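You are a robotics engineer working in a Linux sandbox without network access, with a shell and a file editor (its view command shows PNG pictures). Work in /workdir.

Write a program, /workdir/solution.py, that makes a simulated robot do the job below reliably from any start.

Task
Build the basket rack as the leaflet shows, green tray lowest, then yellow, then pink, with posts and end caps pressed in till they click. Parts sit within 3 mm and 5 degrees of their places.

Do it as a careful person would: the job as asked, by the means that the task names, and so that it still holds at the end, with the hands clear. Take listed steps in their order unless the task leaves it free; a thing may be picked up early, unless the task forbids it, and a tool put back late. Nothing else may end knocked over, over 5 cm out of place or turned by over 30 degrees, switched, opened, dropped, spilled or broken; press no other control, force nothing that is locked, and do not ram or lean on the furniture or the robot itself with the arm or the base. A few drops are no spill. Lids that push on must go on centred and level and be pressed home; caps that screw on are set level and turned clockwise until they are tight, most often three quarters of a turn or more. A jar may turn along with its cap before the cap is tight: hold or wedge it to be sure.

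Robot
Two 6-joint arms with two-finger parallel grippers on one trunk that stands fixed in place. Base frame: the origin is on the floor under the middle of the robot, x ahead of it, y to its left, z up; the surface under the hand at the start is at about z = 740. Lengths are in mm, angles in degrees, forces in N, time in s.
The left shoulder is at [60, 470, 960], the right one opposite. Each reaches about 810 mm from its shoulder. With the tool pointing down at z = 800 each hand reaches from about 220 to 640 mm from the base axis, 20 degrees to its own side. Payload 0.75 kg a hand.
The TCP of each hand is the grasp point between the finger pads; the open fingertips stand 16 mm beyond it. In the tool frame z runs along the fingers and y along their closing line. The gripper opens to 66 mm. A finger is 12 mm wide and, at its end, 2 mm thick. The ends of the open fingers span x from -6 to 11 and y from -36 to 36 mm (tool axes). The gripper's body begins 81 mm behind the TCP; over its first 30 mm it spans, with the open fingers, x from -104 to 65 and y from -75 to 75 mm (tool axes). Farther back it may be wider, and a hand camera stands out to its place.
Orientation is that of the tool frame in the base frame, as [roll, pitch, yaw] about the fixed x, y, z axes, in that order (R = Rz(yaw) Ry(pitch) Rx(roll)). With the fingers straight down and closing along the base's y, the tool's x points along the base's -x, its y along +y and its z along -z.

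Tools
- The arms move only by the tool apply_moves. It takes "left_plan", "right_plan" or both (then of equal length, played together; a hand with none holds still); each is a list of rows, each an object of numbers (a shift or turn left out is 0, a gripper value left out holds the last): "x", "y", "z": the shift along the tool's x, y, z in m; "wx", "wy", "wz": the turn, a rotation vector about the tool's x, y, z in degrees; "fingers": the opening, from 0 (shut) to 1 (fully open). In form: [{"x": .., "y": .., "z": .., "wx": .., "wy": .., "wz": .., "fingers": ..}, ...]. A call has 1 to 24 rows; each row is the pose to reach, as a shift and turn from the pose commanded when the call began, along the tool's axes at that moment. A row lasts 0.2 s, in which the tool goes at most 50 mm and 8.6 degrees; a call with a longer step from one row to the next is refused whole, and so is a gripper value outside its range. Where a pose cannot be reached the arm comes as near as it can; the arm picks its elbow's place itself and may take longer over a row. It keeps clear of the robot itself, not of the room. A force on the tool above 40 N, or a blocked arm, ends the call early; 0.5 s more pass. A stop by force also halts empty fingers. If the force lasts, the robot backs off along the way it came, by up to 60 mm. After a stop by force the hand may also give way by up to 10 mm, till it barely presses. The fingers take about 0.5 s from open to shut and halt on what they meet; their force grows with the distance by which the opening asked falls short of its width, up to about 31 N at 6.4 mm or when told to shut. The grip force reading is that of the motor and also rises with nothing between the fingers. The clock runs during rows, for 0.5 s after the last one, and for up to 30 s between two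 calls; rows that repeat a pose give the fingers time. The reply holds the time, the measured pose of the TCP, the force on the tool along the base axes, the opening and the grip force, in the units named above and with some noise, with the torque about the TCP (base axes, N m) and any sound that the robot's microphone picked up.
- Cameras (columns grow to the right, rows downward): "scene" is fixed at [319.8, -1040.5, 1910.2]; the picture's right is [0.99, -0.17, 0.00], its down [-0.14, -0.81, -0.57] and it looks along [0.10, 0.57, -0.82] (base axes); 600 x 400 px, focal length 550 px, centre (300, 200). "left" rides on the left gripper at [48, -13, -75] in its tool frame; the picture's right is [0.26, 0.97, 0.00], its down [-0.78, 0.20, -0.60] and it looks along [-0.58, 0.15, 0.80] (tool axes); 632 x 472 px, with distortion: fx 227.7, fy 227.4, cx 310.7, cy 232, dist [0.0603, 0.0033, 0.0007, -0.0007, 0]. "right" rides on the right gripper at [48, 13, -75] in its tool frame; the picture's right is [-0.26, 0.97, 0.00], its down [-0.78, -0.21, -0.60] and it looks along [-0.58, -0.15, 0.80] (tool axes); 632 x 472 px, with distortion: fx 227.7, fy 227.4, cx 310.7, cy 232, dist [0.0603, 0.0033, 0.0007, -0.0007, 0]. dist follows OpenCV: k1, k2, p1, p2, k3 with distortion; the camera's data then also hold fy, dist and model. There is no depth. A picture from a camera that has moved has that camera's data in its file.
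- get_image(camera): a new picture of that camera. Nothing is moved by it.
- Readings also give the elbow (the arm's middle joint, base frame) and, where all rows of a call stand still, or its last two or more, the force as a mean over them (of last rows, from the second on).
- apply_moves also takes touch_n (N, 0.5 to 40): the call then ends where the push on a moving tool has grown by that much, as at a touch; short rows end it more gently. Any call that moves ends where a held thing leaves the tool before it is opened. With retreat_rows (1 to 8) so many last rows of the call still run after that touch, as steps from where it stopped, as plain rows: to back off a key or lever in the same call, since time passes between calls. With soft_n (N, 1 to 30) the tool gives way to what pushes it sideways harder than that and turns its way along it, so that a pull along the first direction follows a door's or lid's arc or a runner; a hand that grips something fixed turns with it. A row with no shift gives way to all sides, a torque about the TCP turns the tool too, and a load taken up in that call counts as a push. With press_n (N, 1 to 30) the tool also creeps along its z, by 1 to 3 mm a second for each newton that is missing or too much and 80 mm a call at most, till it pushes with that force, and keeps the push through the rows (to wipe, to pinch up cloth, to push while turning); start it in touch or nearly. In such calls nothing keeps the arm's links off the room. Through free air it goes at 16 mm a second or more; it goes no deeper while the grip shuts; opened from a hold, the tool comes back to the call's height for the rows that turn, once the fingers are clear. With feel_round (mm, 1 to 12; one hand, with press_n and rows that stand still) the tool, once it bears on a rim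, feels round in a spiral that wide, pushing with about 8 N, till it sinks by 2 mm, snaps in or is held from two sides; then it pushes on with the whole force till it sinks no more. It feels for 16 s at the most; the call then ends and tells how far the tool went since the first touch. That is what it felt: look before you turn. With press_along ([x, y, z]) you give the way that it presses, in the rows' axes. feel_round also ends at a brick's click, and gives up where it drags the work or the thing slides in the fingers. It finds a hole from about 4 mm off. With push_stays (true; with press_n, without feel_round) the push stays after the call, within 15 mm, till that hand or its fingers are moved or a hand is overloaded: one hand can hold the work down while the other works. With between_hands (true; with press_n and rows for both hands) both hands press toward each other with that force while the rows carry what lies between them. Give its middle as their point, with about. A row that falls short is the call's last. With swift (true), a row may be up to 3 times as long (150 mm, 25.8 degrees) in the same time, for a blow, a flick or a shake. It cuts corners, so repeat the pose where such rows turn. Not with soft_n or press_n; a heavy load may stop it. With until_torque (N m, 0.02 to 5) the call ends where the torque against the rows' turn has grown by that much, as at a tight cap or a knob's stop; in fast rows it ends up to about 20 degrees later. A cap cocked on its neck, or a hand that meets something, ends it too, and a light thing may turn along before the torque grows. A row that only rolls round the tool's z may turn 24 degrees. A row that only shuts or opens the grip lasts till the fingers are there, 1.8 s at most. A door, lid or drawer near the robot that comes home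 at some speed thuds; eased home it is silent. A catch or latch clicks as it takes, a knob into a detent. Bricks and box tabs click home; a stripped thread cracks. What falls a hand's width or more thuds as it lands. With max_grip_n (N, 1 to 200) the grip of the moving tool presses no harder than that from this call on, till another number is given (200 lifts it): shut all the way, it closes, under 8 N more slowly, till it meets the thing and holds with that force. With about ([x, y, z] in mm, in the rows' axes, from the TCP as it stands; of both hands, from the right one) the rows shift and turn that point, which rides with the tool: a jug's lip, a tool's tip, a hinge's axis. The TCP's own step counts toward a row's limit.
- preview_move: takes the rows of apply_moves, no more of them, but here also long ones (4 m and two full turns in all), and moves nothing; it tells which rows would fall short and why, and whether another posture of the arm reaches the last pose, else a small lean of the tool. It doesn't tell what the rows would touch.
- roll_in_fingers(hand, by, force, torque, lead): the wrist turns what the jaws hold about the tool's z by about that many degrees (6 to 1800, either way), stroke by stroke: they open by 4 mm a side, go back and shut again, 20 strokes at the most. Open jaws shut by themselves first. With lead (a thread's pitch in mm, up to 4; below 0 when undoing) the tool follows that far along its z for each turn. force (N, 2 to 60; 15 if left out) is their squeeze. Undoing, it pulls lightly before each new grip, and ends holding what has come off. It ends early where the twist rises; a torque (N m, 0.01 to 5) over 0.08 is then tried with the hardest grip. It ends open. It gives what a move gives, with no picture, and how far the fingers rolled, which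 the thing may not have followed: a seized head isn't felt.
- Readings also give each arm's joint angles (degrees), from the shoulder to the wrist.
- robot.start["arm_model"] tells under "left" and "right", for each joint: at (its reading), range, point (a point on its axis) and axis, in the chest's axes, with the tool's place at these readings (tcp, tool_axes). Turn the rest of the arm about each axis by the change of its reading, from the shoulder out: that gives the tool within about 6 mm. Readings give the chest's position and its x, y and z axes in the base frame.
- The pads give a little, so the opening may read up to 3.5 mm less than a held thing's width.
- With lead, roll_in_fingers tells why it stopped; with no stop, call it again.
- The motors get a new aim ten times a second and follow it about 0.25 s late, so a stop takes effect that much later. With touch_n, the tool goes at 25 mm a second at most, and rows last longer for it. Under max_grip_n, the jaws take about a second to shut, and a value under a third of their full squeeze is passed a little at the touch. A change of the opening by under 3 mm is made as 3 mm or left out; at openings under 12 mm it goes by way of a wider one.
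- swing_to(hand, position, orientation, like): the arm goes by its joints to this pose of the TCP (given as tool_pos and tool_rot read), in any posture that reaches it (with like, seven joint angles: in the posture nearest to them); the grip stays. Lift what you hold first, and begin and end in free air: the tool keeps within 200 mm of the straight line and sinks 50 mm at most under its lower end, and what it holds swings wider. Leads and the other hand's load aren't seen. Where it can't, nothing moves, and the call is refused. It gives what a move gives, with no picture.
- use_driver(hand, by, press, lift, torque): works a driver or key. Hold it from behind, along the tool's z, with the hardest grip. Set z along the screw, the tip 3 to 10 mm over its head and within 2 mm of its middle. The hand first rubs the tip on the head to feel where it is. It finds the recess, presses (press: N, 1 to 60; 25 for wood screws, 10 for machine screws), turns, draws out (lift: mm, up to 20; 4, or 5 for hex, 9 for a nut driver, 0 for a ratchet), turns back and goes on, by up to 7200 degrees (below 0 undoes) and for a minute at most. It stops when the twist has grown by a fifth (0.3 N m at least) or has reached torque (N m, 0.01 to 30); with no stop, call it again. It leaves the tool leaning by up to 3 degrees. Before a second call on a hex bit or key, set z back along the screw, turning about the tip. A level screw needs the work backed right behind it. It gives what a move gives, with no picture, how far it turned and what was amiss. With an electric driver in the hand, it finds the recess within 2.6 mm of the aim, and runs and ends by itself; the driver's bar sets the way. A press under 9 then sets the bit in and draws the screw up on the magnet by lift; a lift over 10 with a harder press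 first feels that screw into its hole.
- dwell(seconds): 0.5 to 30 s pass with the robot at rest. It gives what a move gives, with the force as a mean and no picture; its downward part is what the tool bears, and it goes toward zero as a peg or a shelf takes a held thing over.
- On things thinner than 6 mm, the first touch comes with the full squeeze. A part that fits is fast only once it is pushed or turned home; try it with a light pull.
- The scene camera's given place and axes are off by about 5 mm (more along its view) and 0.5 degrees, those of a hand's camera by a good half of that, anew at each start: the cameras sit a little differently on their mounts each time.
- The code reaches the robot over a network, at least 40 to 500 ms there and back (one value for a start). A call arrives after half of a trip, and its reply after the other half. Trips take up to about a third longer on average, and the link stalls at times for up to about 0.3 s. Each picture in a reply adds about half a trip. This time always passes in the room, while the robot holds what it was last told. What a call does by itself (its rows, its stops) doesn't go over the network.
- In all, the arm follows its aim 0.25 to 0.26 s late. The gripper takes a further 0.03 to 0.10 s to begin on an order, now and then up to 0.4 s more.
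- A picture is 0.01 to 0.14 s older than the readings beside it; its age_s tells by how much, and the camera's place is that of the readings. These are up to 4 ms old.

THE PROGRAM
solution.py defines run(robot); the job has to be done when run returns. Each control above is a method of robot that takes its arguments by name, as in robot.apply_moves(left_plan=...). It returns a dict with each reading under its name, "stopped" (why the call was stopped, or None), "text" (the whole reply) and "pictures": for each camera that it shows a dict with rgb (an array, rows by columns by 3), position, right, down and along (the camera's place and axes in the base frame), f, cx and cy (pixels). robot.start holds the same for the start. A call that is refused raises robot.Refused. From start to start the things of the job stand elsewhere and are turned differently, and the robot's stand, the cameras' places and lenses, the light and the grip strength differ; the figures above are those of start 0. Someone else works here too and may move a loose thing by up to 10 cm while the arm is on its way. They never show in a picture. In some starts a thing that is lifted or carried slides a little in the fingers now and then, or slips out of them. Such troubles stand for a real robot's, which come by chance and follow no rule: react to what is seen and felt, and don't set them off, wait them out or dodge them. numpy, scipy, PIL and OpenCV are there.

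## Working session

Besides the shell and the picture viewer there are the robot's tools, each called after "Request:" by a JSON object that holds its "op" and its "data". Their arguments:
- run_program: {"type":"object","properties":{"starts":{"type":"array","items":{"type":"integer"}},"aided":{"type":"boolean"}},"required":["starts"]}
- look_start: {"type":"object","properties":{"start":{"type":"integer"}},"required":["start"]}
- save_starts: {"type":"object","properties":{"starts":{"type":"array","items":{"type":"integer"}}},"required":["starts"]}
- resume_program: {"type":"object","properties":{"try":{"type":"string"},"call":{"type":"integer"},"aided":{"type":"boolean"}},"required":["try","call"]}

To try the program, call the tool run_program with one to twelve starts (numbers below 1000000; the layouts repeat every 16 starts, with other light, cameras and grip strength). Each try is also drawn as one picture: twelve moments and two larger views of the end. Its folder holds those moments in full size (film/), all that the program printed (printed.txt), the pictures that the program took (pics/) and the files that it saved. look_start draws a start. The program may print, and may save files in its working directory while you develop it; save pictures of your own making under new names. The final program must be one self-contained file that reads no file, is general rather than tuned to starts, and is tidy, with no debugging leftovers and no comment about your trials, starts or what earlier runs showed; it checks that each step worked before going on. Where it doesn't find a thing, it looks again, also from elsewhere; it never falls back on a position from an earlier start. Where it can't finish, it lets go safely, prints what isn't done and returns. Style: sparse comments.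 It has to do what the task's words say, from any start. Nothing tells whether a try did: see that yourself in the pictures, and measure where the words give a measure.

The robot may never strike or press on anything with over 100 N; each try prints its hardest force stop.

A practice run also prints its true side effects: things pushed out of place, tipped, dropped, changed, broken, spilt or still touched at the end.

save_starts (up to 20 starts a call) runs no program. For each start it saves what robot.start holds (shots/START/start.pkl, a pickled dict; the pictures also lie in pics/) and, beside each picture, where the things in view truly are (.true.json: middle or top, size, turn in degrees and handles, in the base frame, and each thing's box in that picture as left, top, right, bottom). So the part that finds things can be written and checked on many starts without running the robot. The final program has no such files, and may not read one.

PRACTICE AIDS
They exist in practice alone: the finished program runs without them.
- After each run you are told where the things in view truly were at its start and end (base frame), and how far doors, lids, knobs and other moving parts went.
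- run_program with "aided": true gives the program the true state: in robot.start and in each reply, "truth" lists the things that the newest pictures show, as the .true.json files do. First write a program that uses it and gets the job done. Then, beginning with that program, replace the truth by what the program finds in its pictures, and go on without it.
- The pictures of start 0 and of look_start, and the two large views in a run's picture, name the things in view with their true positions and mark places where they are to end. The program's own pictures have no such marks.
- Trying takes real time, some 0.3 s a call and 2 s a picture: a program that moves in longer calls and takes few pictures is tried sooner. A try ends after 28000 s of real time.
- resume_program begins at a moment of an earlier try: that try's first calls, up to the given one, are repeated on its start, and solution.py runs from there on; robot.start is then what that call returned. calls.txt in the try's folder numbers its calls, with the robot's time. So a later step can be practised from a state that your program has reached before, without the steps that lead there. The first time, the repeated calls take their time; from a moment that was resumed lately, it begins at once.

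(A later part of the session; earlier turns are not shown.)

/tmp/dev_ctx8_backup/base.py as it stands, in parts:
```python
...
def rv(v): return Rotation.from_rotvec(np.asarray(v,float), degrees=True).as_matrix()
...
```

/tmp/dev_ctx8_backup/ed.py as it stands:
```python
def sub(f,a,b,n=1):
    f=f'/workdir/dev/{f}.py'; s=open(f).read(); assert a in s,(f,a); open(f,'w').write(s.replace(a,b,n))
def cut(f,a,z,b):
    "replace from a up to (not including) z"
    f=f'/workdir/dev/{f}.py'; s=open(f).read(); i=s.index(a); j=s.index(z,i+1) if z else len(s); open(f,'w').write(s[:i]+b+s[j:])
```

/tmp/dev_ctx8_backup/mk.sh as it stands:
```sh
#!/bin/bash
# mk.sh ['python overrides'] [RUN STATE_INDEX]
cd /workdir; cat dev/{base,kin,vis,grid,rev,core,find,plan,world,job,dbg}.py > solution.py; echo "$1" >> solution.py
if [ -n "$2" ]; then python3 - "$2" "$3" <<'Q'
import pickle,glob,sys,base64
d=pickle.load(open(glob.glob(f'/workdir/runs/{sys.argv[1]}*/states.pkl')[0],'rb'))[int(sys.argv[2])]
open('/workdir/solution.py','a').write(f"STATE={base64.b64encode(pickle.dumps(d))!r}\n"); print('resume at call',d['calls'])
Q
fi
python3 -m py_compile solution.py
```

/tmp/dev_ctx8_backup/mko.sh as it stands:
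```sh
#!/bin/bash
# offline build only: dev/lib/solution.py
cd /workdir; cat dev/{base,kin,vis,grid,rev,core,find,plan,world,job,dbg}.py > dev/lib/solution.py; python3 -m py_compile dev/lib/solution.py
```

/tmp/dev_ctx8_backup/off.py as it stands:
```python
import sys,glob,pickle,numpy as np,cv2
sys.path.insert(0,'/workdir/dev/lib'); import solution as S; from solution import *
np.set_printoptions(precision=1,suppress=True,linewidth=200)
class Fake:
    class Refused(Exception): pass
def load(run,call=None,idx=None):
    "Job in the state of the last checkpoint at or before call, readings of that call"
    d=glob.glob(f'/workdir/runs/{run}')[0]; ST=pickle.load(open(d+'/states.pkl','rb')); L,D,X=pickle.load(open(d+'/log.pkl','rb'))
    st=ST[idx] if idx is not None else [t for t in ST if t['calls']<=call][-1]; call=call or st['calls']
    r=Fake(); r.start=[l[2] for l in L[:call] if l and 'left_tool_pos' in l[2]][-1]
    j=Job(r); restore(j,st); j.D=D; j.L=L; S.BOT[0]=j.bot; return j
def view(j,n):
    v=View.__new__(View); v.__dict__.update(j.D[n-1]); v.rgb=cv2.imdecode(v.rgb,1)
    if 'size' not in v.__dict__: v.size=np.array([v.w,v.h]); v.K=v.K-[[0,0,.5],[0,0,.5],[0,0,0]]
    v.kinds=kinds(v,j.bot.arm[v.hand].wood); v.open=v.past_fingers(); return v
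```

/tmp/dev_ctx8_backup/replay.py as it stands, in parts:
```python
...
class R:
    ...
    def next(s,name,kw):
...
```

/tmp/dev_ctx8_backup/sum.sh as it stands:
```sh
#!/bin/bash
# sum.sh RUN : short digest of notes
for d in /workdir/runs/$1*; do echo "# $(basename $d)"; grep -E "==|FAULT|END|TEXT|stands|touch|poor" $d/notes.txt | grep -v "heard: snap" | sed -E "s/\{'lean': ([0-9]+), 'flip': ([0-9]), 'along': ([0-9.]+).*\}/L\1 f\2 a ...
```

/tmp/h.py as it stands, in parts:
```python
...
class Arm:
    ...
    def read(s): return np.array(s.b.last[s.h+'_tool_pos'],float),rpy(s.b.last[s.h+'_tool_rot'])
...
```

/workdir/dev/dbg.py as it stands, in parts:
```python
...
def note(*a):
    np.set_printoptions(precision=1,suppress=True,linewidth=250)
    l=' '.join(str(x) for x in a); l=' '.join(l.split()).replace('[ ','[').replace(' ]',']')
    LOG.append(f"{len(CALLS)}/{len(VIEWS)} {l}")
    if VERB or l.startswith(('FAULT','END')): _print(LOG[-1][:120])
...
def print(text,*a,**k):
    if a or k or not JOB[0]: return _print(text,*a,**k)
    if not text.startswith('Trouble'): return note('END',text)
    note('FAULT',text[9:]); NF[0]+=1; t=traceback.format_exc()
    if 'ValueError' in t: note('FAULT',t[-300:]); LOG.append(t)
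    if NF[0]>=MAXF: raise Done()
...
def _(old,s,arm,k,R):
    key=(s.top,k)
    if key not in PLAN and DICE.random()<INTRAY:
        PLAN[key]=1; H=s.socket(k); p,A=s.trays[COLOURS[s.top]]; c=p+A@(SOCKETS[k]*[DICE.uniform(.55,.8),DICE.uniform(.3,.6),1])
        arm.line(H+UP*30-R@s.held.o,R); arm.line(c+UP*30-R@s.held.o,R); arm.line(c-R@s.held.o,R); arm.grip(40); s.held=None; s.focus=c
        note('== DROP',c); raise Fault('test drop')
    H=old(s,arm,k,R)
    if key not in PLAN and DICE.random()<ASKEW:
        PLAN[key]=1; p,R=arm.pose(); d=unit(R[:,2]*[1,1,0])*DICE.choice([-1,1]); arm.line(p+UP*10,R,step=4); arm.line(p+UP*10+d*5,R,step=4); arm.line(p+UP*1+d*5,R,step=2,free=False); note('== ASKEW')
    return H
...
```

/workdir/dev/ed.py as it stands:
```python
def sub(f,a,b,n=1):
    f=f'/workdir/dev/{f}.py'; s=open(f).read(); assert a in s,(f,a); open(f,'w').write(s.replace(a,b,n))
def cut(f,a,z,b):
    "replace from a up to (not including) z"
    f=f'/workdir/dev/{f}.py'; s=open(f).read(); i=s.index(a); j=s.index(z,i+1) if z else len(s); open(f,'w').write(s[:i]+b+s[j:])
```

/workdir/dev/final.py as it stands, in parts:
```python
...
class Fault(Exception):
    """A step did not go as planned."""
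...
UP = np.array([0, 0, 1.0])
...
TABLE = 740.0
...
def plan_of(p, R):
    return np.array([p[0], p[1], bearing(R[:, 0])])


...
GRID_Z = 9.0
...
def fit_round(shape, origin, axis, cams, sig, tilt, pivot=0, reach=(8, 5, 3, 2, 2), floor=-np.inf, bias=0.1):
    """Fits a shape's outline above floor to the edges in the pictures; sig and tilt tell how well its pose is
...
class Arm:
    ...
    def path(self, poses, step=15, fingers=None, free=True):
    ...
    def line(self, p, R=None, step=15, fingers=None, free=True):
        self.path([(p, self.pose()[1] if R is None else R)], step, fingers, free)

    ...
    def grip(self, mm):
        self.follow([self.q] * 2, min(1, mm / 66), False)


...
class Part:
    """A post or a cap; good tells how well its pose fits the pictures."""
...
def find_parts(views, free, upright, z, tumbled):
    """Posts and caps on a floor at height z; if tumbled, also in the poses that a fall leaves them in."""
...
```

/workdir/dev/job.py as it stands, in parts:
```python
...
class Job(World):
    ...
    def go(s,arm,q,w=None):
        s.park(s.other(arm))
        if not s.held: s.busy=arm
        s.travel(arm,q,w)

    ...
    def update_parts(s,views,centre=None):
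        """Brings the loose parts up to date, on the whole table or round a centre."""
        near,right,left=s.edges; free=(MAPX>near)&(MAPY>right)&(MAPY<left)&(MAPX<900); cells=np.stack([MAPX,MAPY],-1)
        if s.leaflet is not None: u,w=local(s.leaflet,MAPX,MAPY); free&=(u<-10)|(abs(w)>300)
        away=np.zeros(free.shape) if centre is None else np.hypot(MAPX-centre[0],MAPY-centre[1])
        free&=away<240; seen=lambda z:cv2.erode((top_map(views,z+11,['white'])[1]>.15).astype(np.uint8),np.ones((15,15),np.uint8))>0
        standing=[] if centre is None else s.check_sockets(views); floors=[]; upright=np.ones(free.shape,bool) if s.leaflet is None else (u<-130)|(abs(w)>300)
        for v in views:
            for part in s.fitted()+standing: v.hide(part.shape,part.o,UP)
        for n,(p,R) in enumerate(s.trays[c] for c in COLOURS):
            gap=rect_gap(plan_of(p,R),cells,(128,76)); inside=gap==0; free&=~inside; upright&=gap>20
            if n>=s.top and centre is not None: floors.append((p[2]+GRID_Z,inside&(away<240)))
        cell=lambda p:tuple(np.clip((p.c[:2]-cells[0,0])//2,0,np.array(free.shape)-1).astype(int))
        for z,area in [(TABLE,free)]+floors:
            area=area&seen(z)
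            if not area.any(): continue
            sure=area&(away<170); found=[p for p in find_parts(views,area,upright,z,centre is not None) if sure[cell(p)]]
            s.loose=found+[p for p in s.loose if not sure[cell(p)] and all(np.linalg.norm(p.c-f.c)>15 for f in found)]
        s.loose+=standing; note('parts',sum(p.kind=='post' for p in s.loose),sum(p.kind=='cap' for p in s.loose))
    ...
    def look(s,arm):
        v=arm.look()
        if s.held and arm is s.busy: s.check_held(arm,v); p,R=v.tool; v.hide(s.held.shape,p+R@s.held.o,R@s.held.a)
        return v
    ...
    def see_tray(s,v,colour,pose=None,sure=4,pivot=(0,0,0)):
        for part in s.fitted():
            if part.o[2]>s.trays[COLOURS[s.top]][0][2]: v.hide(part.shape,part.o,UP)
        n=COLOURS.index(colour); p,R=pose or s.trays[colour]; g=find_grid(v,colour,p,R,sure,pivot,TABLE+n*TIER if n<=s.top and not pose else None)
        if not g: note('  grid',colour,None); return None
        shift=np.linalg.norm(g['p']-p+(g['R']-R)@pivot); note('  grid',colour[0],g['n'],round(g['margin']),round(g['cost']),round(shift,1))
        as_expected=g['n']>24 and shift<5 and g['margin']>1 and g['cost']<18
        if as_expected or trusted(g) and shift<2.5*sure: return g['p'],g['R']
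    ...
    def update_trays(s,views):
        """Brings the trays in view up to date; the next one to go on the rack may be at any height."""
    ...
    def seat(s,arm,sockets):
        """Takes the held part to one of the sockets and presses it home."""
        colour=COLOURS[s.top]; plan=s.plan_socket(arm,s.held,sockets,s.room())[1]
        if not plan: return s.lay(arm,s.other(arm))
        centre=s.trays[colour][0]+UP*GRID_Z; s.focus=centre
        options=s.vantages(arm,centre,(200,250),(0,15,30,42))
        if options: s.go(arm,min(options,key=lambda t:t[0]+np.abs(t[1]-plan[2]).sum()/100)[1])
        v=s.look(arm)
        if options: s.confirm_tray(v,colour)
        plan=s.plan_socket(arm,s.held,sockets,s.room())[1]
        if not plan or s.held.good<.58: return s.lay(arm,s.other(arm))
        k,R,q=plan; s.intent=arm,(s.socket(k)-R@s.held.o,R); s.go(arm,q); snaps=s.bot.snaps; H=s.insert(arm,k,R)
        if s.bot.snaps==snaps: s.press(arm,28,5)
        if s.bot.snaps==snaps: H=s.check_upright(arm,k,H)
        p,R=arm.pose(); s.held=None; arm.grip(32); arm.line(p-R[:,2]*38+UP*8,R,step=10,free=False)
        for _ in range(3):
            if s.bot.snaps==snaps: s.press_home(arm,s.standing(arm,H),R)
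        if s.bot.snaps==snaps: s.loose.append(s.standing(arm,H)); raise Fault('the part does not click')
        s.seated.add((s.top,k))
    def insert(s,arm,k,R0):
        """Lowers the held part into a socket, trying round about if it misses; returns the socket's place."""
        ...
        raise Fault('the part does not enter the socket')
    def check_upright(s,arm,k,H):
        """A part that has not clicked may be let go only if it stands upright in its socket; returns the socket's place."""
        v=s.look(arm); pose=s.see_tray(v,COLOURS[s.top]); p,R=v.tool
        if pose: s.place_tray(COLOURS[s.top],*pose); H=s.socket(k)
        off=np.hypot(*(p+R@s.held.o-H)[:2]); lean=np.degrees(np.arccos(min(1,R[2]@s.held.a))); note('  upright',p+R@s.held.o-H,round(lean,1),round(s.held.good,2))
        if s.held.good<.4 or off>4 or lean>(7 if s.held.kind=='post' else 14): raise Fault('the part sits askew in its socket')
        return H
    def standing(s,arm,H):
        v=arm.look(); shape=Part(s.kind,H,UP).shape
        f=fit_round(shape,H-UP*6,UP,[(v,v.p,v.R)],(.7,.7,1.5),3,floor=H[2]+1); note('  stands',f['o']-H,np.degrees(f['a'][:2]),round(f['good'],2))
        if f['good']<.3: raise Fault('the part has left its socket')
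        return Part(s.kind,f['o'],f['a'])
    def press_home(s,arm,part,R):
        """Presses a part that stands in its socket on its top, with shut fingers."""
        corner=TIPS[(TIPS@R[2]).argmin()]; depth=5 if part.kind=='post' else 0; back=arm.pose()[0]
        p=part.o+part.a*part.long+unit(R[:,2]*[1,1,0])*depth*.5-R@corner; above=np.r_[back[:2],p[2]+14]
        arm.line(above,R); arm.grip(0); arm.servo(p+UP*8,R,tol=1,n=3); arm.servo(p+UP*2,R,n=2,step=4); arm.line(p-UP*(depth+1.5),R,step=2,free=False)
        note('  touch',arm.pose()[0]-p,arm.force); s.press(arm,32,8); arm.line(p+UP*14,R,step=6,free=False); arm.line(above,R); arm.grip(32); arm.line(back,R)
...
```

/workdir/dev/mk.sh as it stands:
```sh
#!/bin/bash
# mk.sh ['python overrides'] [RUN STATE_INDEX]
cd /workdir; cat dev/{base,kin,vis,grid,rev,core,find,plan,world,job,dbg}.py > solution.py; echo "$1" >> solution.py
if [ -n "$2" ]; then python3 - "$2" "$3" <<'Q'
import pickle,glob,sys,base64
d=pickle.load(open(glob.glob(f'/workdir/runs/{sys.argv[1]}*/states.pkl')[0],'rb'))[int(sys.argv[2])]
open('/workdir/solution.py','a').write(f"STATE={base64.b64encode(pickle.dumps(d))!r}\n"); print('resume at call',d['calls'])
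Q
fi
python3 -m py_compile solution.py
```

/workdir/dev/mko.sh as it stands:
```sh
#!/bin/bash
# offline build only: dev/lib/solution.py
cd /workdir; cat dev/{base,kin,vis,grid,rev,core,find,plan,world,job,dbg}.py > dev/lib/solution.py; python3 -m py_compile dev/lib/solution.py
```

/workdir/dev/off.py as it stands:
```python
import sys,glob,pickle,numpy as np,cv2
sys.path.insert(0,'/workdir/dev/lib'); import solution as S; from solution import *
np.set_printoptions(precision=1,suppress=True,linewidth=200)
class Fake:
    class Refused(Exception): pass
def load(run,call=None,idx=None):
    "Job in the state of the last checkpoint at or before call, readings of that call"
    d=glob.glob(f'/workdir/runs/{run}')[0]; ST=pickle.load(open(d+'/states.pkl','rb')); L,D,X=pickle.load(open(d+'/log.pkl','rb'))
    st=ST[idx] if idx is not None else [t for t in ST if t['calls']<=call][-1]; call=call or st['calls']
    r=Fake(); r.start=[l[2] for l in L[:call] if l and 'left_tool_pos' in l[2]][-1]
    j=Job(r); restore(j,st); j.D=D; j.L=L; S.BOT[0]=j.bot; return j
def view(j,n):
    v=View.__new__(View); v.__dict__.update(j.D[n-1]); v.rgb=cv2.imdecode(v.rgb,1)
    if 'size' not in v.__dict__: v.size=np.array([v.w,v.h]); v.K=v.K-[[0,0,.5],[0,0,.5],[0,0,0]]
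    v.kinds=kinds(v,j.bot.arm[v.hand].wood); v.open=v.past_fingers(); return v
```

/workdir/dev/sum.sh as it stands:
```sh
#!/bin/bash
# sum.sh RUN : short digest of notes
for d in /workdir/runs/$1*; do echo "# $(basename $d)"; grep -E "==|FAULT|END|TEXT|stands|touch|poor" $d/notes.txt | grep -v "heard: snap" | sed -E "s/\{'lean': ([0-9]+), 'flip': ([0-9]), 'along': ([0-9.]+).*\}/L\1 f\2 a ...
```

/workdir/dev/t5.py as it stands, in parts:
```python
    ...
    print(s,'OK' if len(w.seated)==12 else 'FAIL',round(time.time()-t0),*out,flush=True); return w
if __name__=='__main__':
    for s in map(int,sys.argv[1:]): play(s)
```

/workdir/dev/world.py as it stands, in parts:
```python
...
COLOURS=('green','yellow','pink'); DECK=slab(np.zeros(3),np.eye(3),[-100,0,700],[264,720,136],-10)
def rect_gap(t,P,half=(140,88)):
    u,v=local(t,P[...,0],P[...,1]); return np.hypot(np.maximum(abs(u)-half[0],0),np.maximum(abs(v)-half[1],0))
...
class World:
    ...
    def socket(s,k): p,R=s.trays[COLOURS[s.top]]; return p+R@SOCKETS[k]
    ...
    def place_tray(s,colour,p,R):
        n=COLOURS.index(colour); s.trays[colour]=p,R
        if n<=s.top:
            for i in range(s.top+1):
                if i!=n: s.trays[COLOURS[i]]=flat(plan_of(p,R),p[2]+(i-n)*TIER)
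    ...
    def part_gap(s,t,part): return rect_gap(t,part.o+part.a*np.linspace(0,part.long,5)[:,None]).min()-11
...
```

Request:
{"op": "run_program", "data": {"starts": [2,5,11,13], "aided": true}}

```text
start 2: the program ran to its end; ended at 1828 s after 941 calls; force stops 0; side effects: none; picture: runs/042_start2/film.png
truly, at the start (base frame, mm): basket tray middle [592.0, -204.0, 762.0], turned -94.0 degrees; basket tray middle [585.0, 152.0, 762.0], turned -85.0 degrees; basket tray middle [621.0, -520.0, 762.0], turned 5.0 degrees; rack post middle [412.0, 72.0, 786.0], turned -90.0 degrees; rack post middle [412.0, 17.0, 786.0], turned -90.0 degrees; rack post middle [412.0, -38.0, 786.0], turned -90.0 degrees; rack post middle [423.0, -162.0, 751.0], turned -175.0 degrees; rack post middle [452.0, -232.0, 751.0], turned -83.0 degrees; rack post middle [412.0, -283.0, 786.0], turned -90.0 degrees; rack post middle [412.0, -338.0, 786.0], turned -90.0 degrees; rack post middle [337.0, -310.0, 751.0], turned 81.0 degrees; end cap middle [339.0, 76.0, 750.0], turned 170.0 degrees; end cap middle [508.0, -26.0, 750.0], turned -120.0 degrees; end cap middle [438.0, -453.0, 750.0], turned -109.0 degrees; end cap middle [385.0, -510.0, 750.0], turned -43.0 degrees
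truly, at the end (base frame, mm): basket tray middle [576.0, -20.0, 762.0], turned -86.0 degrees; basket tray middle [576.0, -21.0, 872.0], turned -87.0 degrees; basket tray middle [621.0, -520.0, 762.0], turned 5.0 degrees; rack post middle [595.0, 3.0, 760.0], turned -180.0 degrees; rack post middle [642.0, 110.0, 820.0], turned -139.0 degrees; rack post middle [494.0, 101.0, 820.0], turned 162.0 degrees; rack post middle [495.0, 101.0, 930.0], turned -116.0 degrees; rack post middle [642.0, 110.0, 930.0], turned 132.0 degrees; rack post middle [510.0, -151.0, 820.0], turned -66.0 degrees; rack post middle [657.0, -142.0, 820.0], turned -119.0 degrees; rack post middle [657.0, -142.0, 930.0], turned 179.0 degrees; end cap middle [339.0, 76.0, 750.0], turned 170.0 degrees; end cap middle [438.0, -677.0, 750.0], turned 48.0 degrees; end cap middle [438.0, -453.0, 750.0], turned -109.0 degrees; end cap middle [385.0, -510.0, 750.0], turned -43.0 degrees
116/36 FAULT the part sits askew in its socket
154/45 FAULT test drop
223/70 FAULT the part is not where it was
259/83 FAULT the part is not where it was
283/93 FAULT the part is not where it was
377/112 FAULT the part sits askew in its socket
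590/166 FAULT the part sits askew in its socket
639/188 FAULT stopped in row 7 (right hand): the held thing left the tool; the commanded pose is now the measured one
941/306 END Not done: the yellow tray lacks 1 of its posts; the pink tray is not on the rack; the pink tray lacks 4 of i
941/306 END faults 8 cpu 254

start 5: the program ran to its end; ended at 1613 s after 640 calls; force stops 0; side effects: none; picture: runs/042_start5/film.png
truly, at the start (base frame, mm): basket tray middle [594.0, -180.0, 762.0], turned -90.0 degrees; basket tray middle [598.0, 138.0, 762.0], turned -92.0 degrees; basket tray middle [583.0, -493.0, 762.0], turned -89.0 degrees; rack post middle [412.0, 72.0, 786.0], turned -90.0 degrees; rack post middle [412.0, 17.0, 786.0], turned -90.0 degrees; rack post middle [412.0, -38.0, 786.0], turned -90.0 degrees; rack post middle [410.0, -172.0, 750.0], turned 54.0 degrees; rack post middle [412.0, -228.0, 786.0], turned -90.0 degrees; rack post middle [412.0, -283.0, 786.0], turned -90.0 degrees; rack post middle [412.0, -338.0, 786.0], turned -90.0 degrees; rack post middle [436.0, -444.0, 751.0], turned -117.0 degrees; end cap middle [333.0, 197.0, 750.0], turned -82.0 degrees; end cap middle [348.0, -31.0, 750.0], turned 169.0 degrees; end cap middle [373.0, -488.0, 750.0], turned -173.0 degrees; end cap middle [449.0, -603.0, 750.0], turned 84.0 degrees
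truly, at the end (base frame, mm): basket tray middle [563.0, -17.0, 762.0], turned -87.0 degrees; basket tray middle [598.0, 286.0, 762.0], turned -91.0 degrees; basket tray middle [583.0, -493.0, 762.0], turned -89.0 degrees; rack post middle [580.0, 59.0, 792.0], turned -151.0 degrees; rack post middle [412.0, 17.0, 786.0], turned -90.0 degrees; rack post middle [412.0, -38.0, 786.0], turned -90.0 degrees; rack post middle [410.0, -172.0, 750.0], turned 54.0 degrees; rack post middle [643.0, -139.0, 820.0], turned -10.0 degrees; rack post middle [412.0, -283.0, 786.0], turned -90.0 degrees; rack post middle [436.0, -444.0, 751.0], turned -117.0 degrees; end cap middle [348.0, -31.0, 750.0], turned 169.0 degrees; end cap middle [373.0, -488.0, 750.0], turned -173.0 degrees; end cap middle [449.0, -603.0, 750.0], turned 84.0 degrees
87/28 FAULT test drop
281/98 FAULT test drop
324/114 FAULT the part is not where it was
344/121 FAULT the part is not where it was
364/128 FAULT the part is not where it was
386/136 FAULT the part is not where it was
414/146 FAULT the part is not where it was
435/154 FAULT the part is not where it was
454/161 FAULT the part is not where it was
482/171 FAULT the part is not where it was
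502/178 FAULT the part is not where it was
521/185 FAULT the part is not where it was
540/192 FAULT the part is not where it was
560/199 FAULT the part is not where it was
580/207 FAULT the part is not where it was
600/214 FAULT the part is not where it was
619/221 FAULT the part is not where it was
639/228 FAULT the part is not where it was
640/228 END Not done: the green tray lacks 3 of its posts; the yellow tray is not on the rack; the yellow tray lacks 4 o
640/228 END faults 18 cpu 207

start 11: the program ran to its end; ended at 1856 s after 955 calls; force stops 0; side effects: none; picture: runs/042_start11/film.png
truly, at the start (base frame, mm): basket tray middle [581.0, -170.0, 762.0], turned -93.0 degrees; basket tray middle [603.0, 199.0, 762.0], turned -84.0 degrees; basket tray middle [564.0, -490.0, 762.0], turned -92.0 degrees; rack post middle [441.0, 115.0, 750.0], turned 87.0 degrees; rack post middle [455.0, 37.0, 751.0], turned 86.0 degrees; rack post middle [412.0, -37.0, 786.0], turned -90.0 degrees; rack post middle [447.0, -97.0, 751.0], turned -103.0 degrees; rack post middle [381.0, -168.0, 751.0], turned 55.0 degrees; rack post middle [412.0, -282.0, 786.0], turned -90.0 degrees; rack post middle [412.0, -337.0, 786.0], turned -90.0 degrees; rack post middle [412.0, -392.0, 786.0], turned -90.0 degrees; end cap middle [351.0, 124.0, 750.0], turned -91.0 degrees; end cap middle [393.0, 167.0, 750.0], turned -100.0 degrees; end cap middle [351.0, -471.0, 750.0], turned 102.0 degrees; end cap middle [379.0, -602.0, 750.0], turned 166.0 degrees
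truly, at the end (base frame, mm): basket tray middle [591.0, -17.0, 762.0], turned -92.0 degrees; basket tray middle [591.0, -17.0, 872.0], turned -92.0 degrees; basket tray middle [564.0, -490.0, 762.0], turned -92.0 degrees; rack post middle [521.0, 112.0, 820.0], turned 45.0 degrees; rack post middle [612.0, -89.0, 791.0], turned 179.0 degrees; rack post middle [617.0, 68.0, 791.0], turned -141.0 degrees; rack post middle [669.0, 108.0, 820.0], turned -139.0 degrees; rack post middle [669.0, 107.0, 930.0], turned -64.0 degrees; rack post middle [514.0, -141.0, 820.0], turned 61.0 degrees; rack post middle [557.0, -108.0, 791.0], turned 47.0 degrees; rack post middle [662.0, -145.0, 820.0], turned -160.0 degrees; end cap middle [351.0, 124.0, 750.0], turned -91.0 degrees; end cap middle [393.0, 167.0, 750.0], turned -100.0 degrees; end cap middle [351.0, -471.0, 750.0], turned 102.0 degrees; end cap middle [379.0, -602.0, 750.0], turned 166.0 degrees
130/37 FAULT test drop
154/47 FAULT the part is not where it was
173/54 FAULT the part is not where it was
268/91 FAULT the part is not where it was
470/163 FAULT test drop
603/200 FAULT test drop
761/248 FAULT the part sits askew in its socket
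784/255 FAULT the part sits askew in its socket
955/321 END Not done: the yellow tray lacks 3 of its posts; the pink tray is not on the rack; the pink tray lacks 4 of i
955/321 END faults 8 cpu 261

start 13: the program ran to its end; ended at 1469 s after 848 calls; force stops 0; side effects: none; picture: runs/042_start13/film.png
truly, at the start (base frame, mm): basket tray middle [593.0, -139.0, 762.0], turned -90.0 degrees; basket tray middle [620.0, 188.0, 762.0], turned -88.0 degrees; basket tray middle [792.0, -424.0, 762.0], turned 88.0 degrees; rack post middle [454.0, 186.0, 751.0], turned 75.0 degrees; rack post middle [462.0, 67.0, 786.0], turned -90.0 degrees; rack post middle [462.0, 12.0, 786.0], turned -90.0 degrees; rack post middle [449.0, -104.0, 751.0], turned 77.0 degrees; rack post middle [462.0, -178.0, 786.0], turned -90.0 degrees; rack post middle [462.0, -233.0, 786.0], turned -90.0 degrees; rack post middle [425.0, -293.0, 751.0], turned -102.0 degrees; rack post middle [428.0, -491.0, 751.0], turned -93.0 degrees; end cap middle [389.0, 244.0, 750.0], turned -129.0 degrees; end cap middle [451.0, 209.0, 750.0], turned 21.0 degrees; end cap middle [540.0, -404.0, 750.0], turned -80.0 degrees; end cap middle [480.0, -463.0, 750.0], turned 25.0 degrees
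truly, at the end (base frame, mm): basket tray middle [600.0, 0.0, 762.0], turned -90.0 degrees; basket tray middle [599.0, 0.0, 872.0], turned -90.0 degrees; basket tray middle [792.0, -424.0, 762.0], turned 88.0 degrees; rack post middle [673.0, 127.0, 930.0], turned 37.0 degrees; rack post middle [674.0, -126.0, 930.0], turned 72.0 degrees; rack post middle [674.0, -126.0, 820.0], turned -151.0 degrees; rack post middle [569.0, -86.0, 792.0], turned -89.0 degrees; rack post middle [718.0, -53.0, 751.0], turned 165.0 degrees; end cap middle [540.0, -404.0, 750.0], turned -80.0 degrees; end cap middle [480.0, -463.0, 750.0], turned 25.0 degrees
112/35 FAULT the part has left its socket
162/49 FAULT the part sits askew in its socket
183/56 FAULT the part sits askew in its socket
235/69 FAULT the part sits askew in its socket
280/81 FAULT the part sits askew in its socket
301/88 FAULT the part sits askew in its socket
337/100 FAULT the part sits askew in its socket
394/113 FAULT the part sits askew in its socket
433/122 FAULT test drop
568/166 FAULT the part sits askew in its socket
628/193 FAULT test drop
706/210 FAULT the part sits askew in its socket
848/262 END Not done: the yellow tray lacks 2 of its posts; the pink tray is not on the rack; the pink tray lacks 4 of i
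848/262 END faults 12 cpu 214
```

```bash
cd /workdir && for s in 2 5 11 13; do echo "# $s"; grep -E -B1 -A1 "upright" runs/042_start$s/notes.txt | grep -v -E "grid|^--" | cut -c1-100 >/dev/null; grep -E "upright|ASKEW| press |askew|left its| in |held poor|stands" runs/042_start$s/notes.txt | awk '/ in /{buf=$0; next} /ASKEW/{a="ASKEW"} / press /{p=$0} /poor/{q=$4" "$5} /upright/{print a, p, "|", $0, "|",q; a="";q=""} /askew|left its|stands/{print "      ",$0}' | sed -E 's/[0-9]+\/[0-9]+ (upright|stands)/\1/' | cut -c1-150; done
```

```text
# 2
 114/35 press 8 [0.2 -0. -1.5] [-3.8 -2.7 10.6] | upright [1.5 0.3 86.8] 179.5 0.0 | 0.72 0.51
ASKEW 375/111 press 28 [-1.4 -0.8 -9.4] [3.1 0.5 27.5] | upright [5.9 5.5 0.1] 1.4 0.86 | 0.34 0.19
 397/118 press 8 [0.5 -0.1 -0.4] [-0.2 -0.2 10.2] | upright [0. 0. -5.8] 0.1 0.73 | 0.73 0.6
       stands [0.3 0.2 -6.2] [-0.3 0.2] 0.8
ASKEW 588/165 press 28 [1.7 1.5 -9.4] [1.5 3. 27.2] | upright [4.1 4.5 0.2] 0.6 0.9 | 0.52 0.29
# 5
# 11
ASKEW 759/247 press 28 [-2.2 2.2 -29.6] [2.6 -0.6 22.6] | upright [-5.3 3.1 -29.2] 2.1 0.49 | 0.34 0.23
 782/254 press 8 [-0.1 -0.4 -1.3] [-0.6 1.2 11.2] | upright [-3. 0.4 -1.4] 9.0 0.53 | 0.38 0.18
# 13
ASKEW 107/33 press 28 [0.6 0.6 -1.2] [5.1 2.2 33.5] | upright [-1.7 -2.3 -0.2] 1.0 0.81 | 
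       stands [-0.1 0.1 -6.2] [-0.1 -0.2] 0.25
       112/35 FAULT the part has left its socket
 160/48 press 8 [0.6 1. -0.6] [-3.8 -1.9 11.3] | upright [0. 1.4 86.2] 179.9 0.0 | 0.69 0.47
 181/55 press 8 [1.3 -0.4 -0.6] [-1.2 -0.9 9.2] | upright [0.2 -0.9 86.7] 179.6 0.0 | 0.74 0.58
ASKEW 233/68 press 28 [0.5 0.5 -0.3] [4.1 -2.9 33.1] | upright [-5.2 2.1 -0.9] 1.1 0.79 | 0.57 0.38
 278/80 press 8 [0.4 0.7 -0.5] [-4.9 -1.7 11.2] | upright [-1.8 -2.5 -0.6] 8.2 0.73 | 0.61 0.45
 299/87 press 8 [-0.3 -0.1 -2.5] [1. 0.5 10.8] | upright [-2.1 0.7 -0.7] 7.6 0.8 | 0.66 0.43
 335/99 press 8 [-0.1 -0. -1.] [-3.7 -1.3 12.3] | upright [2.3 -0.3 86.2] 178.6 0.0 | 0.64 0.49
ASKEW 392/112 press 8 [1.1 0.3 0.1] [-2.2 0.3 15.3] | upright [4.6 -2. 0.3] 0.6 0.78 | 0.6 0.41
 461/130 press 8 [-0.1 0.2 -0.4] [-0.1 -1.3 12.1] | upright [0.5 -0.5 -6.2] 0.6 0.78 | 0.69 0.58
       stands [-0. 0.1 -4.8] [-0.2 0.2] 0.94
 566/165 press 8 [0.4 0.3 -0.7] [0.2 -0.5 10.6] | upright [-1.9 2.8 -0.4] 8.6 0.62 | 0.59 0.43
ASKEW 704/209 press 28 [1.7 -0.8 -1.4] [-2.5 0.6 31.9] | upright [-1.6 -3.7 -0.2] 0.7 0.82 | 0.67 0.58
```

```bash
cd /workdir && bash dev/sum.sh 042_start2 100 | grep -v -E "stands|touch|poor"
```

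```text
# 042_start2
41/19 == tray yellow left drag [132 -0. 44] [586 290 740.]
56/22 == relay right cap [510. -23. 751] [-0. 0. 1.] L25 f0 a8 right
78/27 == tray green right drag [-132 40. 44] [580. -10. 740.]
91/30 == fetch right post [414 -336 784] [0. -0. 1.] L45 f0 a68 0
116/36 FAULT the part sits askew in its socket
137/42 == fetch left post [413 75. 787] [-0. -0. 1.] L45 f0 a68 2
154/45 == DROP [595 59 784]
154/45 FAULT test drop
220/69 == fetch left post [496 110 823] [0. 0. 1.] L45 f0 a68 3
223/70 FAULT the part is not where it was
256/82 == fetch left post [494 111 824] [0. 0. 1.] L45 f0 a68 3
259/83 FAULT the part is not where it was
281/92 == relay left post [608 36 769] [0 -0 0] L128 f0 a58 left
283/93 FAULT the part is not where it was
292/96 == fetch left post [413 20 786] [0. -0. 1.] L45 f0 a68 2
317/101 == fetch left post [414 -35 787] [-0. -0. 1.] L45 f0 a68 3
343/106 == fetch right post [413 -280 785] [-0. -0. 1.] L45 f0 a68 1
368/111 == ASKEW
377/112 FAULT the part sits askew in its socket
415/120 == relay right post [454 -230 750] [-0 1. 0.] L90 f0 a58 right
434/125 == tray yellow left [134 -0. 44] [574. -13 882]
476/142 == relay right post [514 -355 750] [-0 -1. 0.] L90 f0 a58 left
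496/147 == fetch left post [352 -35 751] [0 1. 0.] L60 f0 a58 2
530/153 == fetch right post [338 -309. 751] [-0 -1. 0.] L50 f0 a58 0
535/155 == fetch right post [337 -308 749.] [-0 -1. -0] L60 f0 a58 0
558/160 == fetch right post [425 -159 750] [1. 0 -0.] L90 f1 a58 3
581/165 == ASKEW
590/166 FAULT the part sits askew in its socket
637/188 TEXT heard: thud, thud
637/188 TEXT stopped in row 7 (right hand): the held thing left the tool; the commanded pose is now 
639/188 FAULT stopped in row 7 (right hand): the held thing left the tool; the commanded pose is now
780/246 == fetch right post [313 -253 748] [0 0 0] L60 f0 a58 3
941/306 END Not done: the yellow tray lacks 1 of its posts; the pink tray is not on the rack; the pi
941/306 END faults 8 cpu 254
```

```bash
cd /workdir && cat > dev/u6.py <<'E'
import sys,re; sys.path.insert(0,'/workdir/dev')
from off import *
for run in sys.argv[1:]:
    L=open(f'/workdir/runs/{run}/notes.txt').read().split('\n'); ask=False; k=None; ring=None
    for i,l in enumerate(L):
        if 'ASKEW' in l: ask=True
        if ' upright ' in l:
            call,n=map(int,l.split()[0].split('/')); j=load(run,call); v=view(j,n); p,R=v.tool
            pose=j.see_tray(view(j,n),COLOURS[j.top],sure=8) or next((t for t in (j.see_tray(view(j,n-d),COLOURS[j.top],sure=8) for d in (1,2,3,4)) if t),None)
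            if pose: j.place_tray(COLOURS[j.top],*pose)
            k=min(range(4),key=lambda k:np.hypot(*(j.socket(k)-p)[:2])); H=j.socket(k); shape=Part(j.kind,H,UP).shape
            f=fit_round(shape,H-UP*6,UP,[(v,v.p,v.R)],(.7,.7,1.5),3,floor=H[2]+1)
            print(run,call,n,'ASKEW' if ask else '     ',j.kind,bool(pose),f['o']-H,np.degrees(f['a'][:2]),round(f['good'],2),round(f['ends'],2),f['n']); ask=False
E
python3 dev/u6.py 042_start2 042_start11 042_start13
```

```text
042_start2 116 36       post False [ 0.5  0.9 -5.8] [ 0.7 -0.3] 0.89 0.93 91
042_start2 377 112 ASKEW post True [ 0.3 -0.1 -5.9] [ 2.1 -1.2] 0.23 0.12 88
042_start2 399 119       post True [ 0.1  0.  -5.8] [-0.4  0.4] 0.86 0.91 77
042_start2 590 166 ASKEW post True [-0.1  0.6 -5.9] [3.5 3.2] 0.4 0.01 96
042_start11 761 248 ASKEW post True [-1.1 -0.9 -5.4] [-0.8  0.6] 0.53 0.12 67
042_start11 784 255       post True [ 0.1  0.9 -6.6] [ 2.2 -0.3] 0.53 0.41 73
042_start13 109 34 ASKEW post True [-0.  -0.4 -3.6] [-3.2 -3.3] 0.54 0.15 91
042_start13 162 49       post False [-0.   1.4 -6.2] [-1.5  0.5] 0.89 0.93 88
042_start13 183 56       post True [ 0.4 -0.3 -5.6] [-0.1 -0.3] 0.93 0.96 88
042_start13 235 69 ASKEW post True [-0.4 -0.4 -6. ] [-1.5  1.3] 0.61 0.19 89
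042_start13 280 81       post True [ 0.4 -0.2 -5.7] [-0.3 -0.1] 0.9 0.9 67
042_start13 301 88       post True [ 0.1  0.2 -5.6] [ 0.1 -0.1] 0.94 0.86 66
042_start13 337 100       post False [-0.2 -0.6 -6. ] [-0.3 -0.5] 0.83 0.94 87
042_start13 394 113 ASKEW post True [ 0.3 -0.9 -6.2] [-0.5 -0.9] 0.31 0.17 98
042_start13 463 131       post True [ 0.3 -0.3 -6.3] [ 1.5 -1.9] 0.9 0.9 90
042_start13 568 166       post True [ 0.2  0.  -5.8] [-0.1 -0.8] 0.7 0.65 59
042_start13 706 210 ASKEW post True [-0.7  0.  -5.4] [-0.6 -1.8] 0.5 0.06 100
```

```bash
cd /workdir && python3 - <<'E'
import sys; sys.path.insert(0,'/workdir/dev')
from ed import *
cut('job',"    def check_upright(s,arm,k,H):","    def press_home",'''    def standing(s,arm,H):
        """Measures a part that should stand in its socket. One that is still held has to match well, or it would fall when let go."""
        v=arm.look(); shape=Part(s.kind,H,UP).shape
        f=fit_round(shape,H-UP*6,UP,[(v,v.p,v.R)],(.7,.7,1.5),3,floor=H[2]+1); note('  stands','held'*bool(s.held),s.kind,f['o']-H,np.degrees(f['a'][:2]),round(f['good'],2),round(f['ends'],2))
        if f['good']<.3 or s.held and f['good']+f['ends']<.9: raise Fault('the part does not stand in its socket')
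        return Part(s.kind,f['o'],f['a'])
''')
sub('job',"H=s.check_upright(arm,k,H)","s.standing(arm,H)")
sub('job',"floors.append((p[2]+GRID_Z,inside&(away<240)))","floors.append((p[2]+GRID_Z,inside&(away<240),rect_gap(plan_of(p,R),cells,(114,62))==0))")
sub('job',"""        for z,area in [(TABLE,free)]+floors:""","""        for z,area,level in [(TABLE,free,upright)]+floors:""")
sub('job',"find_parts(views,area,upright,z,centre is not None)","find_parts(views,area,level,z,centre is not None)")
E
bash dev/mko.sh; for s in 2 5 11 13; do grep -E "DROP|rescan|parts|socket " runs/042_start$s/notes.txt | grep -A5 DROP | cut -c1-80; echo; done
```

```text
154/45 == DROP [595.8 59.6 784.2]
163/48 rescan [595.8 59.6 784.1] 3
163/48 socket 1 0.04 0.0
163/48 socket 2 0.05 0.0
163/48 parts 6 4
171/51 rescan [574.8 -11.6 784.] 3

87/28 == DROP [595.1 -97.2 783.8]
96/31 rescan [595.1 -97.2 783.8] 3
96/31 socket 0 0.37 0.95
96/31 parts 7 4
104/34 rescan [564.8 -11.5 783.4] 3
104/34 socket 0 0.38 0.15
--
281/98 == DROP [583.6 63.2 783.8]
290/101 rescan [583.6 63.2 783.7] 3
290/101 socket 1 0.18 0.0
290/101 socket 2 0.16 0.97
290/101 parts 4 4
298/104 rescan [564.6 -11.8 784.1] 3

130/37 == DROP [616.1 78.7 783.8]
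139/40 rescan [616.1 78.7 783.8] 3
139/40 socket 2 0.12 0.0
139/40 parts 7 4
146/43 rescan [590.1 -7.6 784.] 3
146/43 socket 0 0.41 0.18
--
470/163 == DROP [614. -81.1 783.5]
479/166 rescan [614. -81.1 783.5] 3
479/166 socket 0 0.36 0.79
479/166 socket 3 0.47 0.0
479/166 parts 4 3
487/169 rescan [591.1 -9.1 783.7] 3
--
603/200 == DROP [560.2 -100.6 784.4]
611/203 rescan [560.2 -100.6 784.3] 3
611/203 parts 1 4
619/206 rescan [592. -10.4 783.8] 3
619/206 parts 1 4
625/209 rescan [588.6 -195.3 740.] 3

433/122 == DROP [566.8 -89. 783.6]
441/125 rescan [566.8 -89. 783.6] 3
441/125 parts 5 4
575/169 rescan [603.4 -7.5 894.6] 3
575/169 socket 0 0.12 0.0
575/169 parts 1 4
--
628/193 == DROP [645.7 72.7 894.2]
637/196 rescan [645.7 72.7 894.2] 3
637/196 socket 0 0 0.0
637/196 socket 2 0.2 0.92
637/196 parts 1 4
645/199 rescan [602.7 -7.4 894.2] 3
```

```bash
cd /workdir && cat > dev/u7.py <<'E'
import sys,re; sys.path.insert(0,'/workdir/dev')
from off import *
def rescans(run,first,count):
    L=[l for l in open(f'/workdir/runs/{run}/notes.txt').read().split('\n') if ' rescan ' in l]
    L=[l for l in L if int(l.split('/')[0])>first][:count]
    for l in L:
        call,n=map(int,l.split()[0].split('/')); c=np.array(re.findall(r'[-\d.]+',l[l.index('['):l.index(']')]),float); m=int(l.split()[-1])
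        j=load(run,call); j.held=None; j.bot.snaps=len(j.seated); V=[view(j,n-i) for i in range(m)][::-1]
        j.update_trays(V); j.update_parts(V,c); print(run,call,n,c,[p for p in j.loose if j.part_gap(j.rack,p)<5])
if __name__=='__main__':
    for run,first in (('042_start2',154),('042_start5',87),('042_start5',281),('042_start11',130),('042_start11',470),('042_start11',603),('042_start13',433),('042_start13',628)): rescans(run,first,2)
E
python3 dev/u7.py
```

```text
042_start2 163 48 [595.8  59.6 784.1] []
042_start2 171 51 [574.8 -11.6 784. ] [post[592  60 793][0.0, -0.0, 1.0]:0.91]
042_start5 96 31 [595.1 -97.2 783.8] [post[595 -97 792][-0.0, -0.0, 1.0]:0.93]
042_start5 104 34 [564.8 -11.5 783.4] [post[595 -96 792][0.0, -0.0, 1.0]:0.97]
042_start5 290 101 [583.6  63.2 783.7] [post[595 -97 791][-0.0, -0.0, 1.0]:0.93]
042_start5 298 104 [564.6 -11.8 784.1] [post[594 -97 793][0.0, -0.0, 1.0]:0.96, post[581  64 792][-0.0, -0.0, 1.0]:0.92]
042_start11 139 40 [616.1  78.7 783.8] []
042_start11 146 43 [590.1  -7.6 784. ] [post[614  78 792][0.0, 0.0, 1.0]:0.95]
042_start11 479 166 [614.  -81.1 783.5] [post[613 -80 790][-0.0, 0.0, 1.0]:0.81, post[616  77 792][-0.0, 0.0, 1.0]:0.95]
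042_start11 487 169 [591.1  -9.1 783.7] [post[616  77 792][0.0, -0.0, 1.0]:0.95, post[613 -80 792][-0.0, -0.01, 1.0]:0.96]
042_start11 611 203 [ 560.2 -100.6  784.3] [post[ 559 -102  792][-0.0, -0.0, 1.0]:0.88, post[613 -82 791][0.0, 0.0, 1.0]:0.79]
042_start11 619 206 [592.  -10.4 783.8] [post[614 -82 792][-0.0, -0.01, 1.0]:0.91, post[617  75 792][0.0, -0.0, 1.0]:0.95, post[ 559 -102  792][-0.0, -0.0, 1.0]:0.94]
042_start13 441 125 [566.8 -89.  783.6] [post[568 -90 792][0.0, 0.0, 1.0]:0.80]
042_start13 575 169 [603.4  -7.5 894.6] []
042_start13 637 196 [645.7  72.7 894.2] []
042_start13 645 199 [602.7  -7.4 894.2] [post[576  23 871][-0.85, 0.52, 0.01]:0.93, post[680 115 759][0.72, -0.6, -0.35]:0.46, post[637 138 749][-0.86, 0.5, 0.01]:0.52, post[687 -63 772][0.82, -0.33, -0.48]:0.43]
```

```bash
cd /workdir && python3 - <<'E'
import sys; sys.path.insert(0,'/workdir/dev')
from ed import *
sub('dbg',"arm.line(c-R@s.held.o,R); arm.grip(40)","R=R@rv([0,DICE.choice([0,-14,-14]),0]); arm.line(c-R@s.held.o,R); arm.grip(40)")
E
bash dev/mk.sh 'INTRAY=.2; WEAK=.35; ASKEW=.1; MAXF=18'
```

```text
(no output)
```

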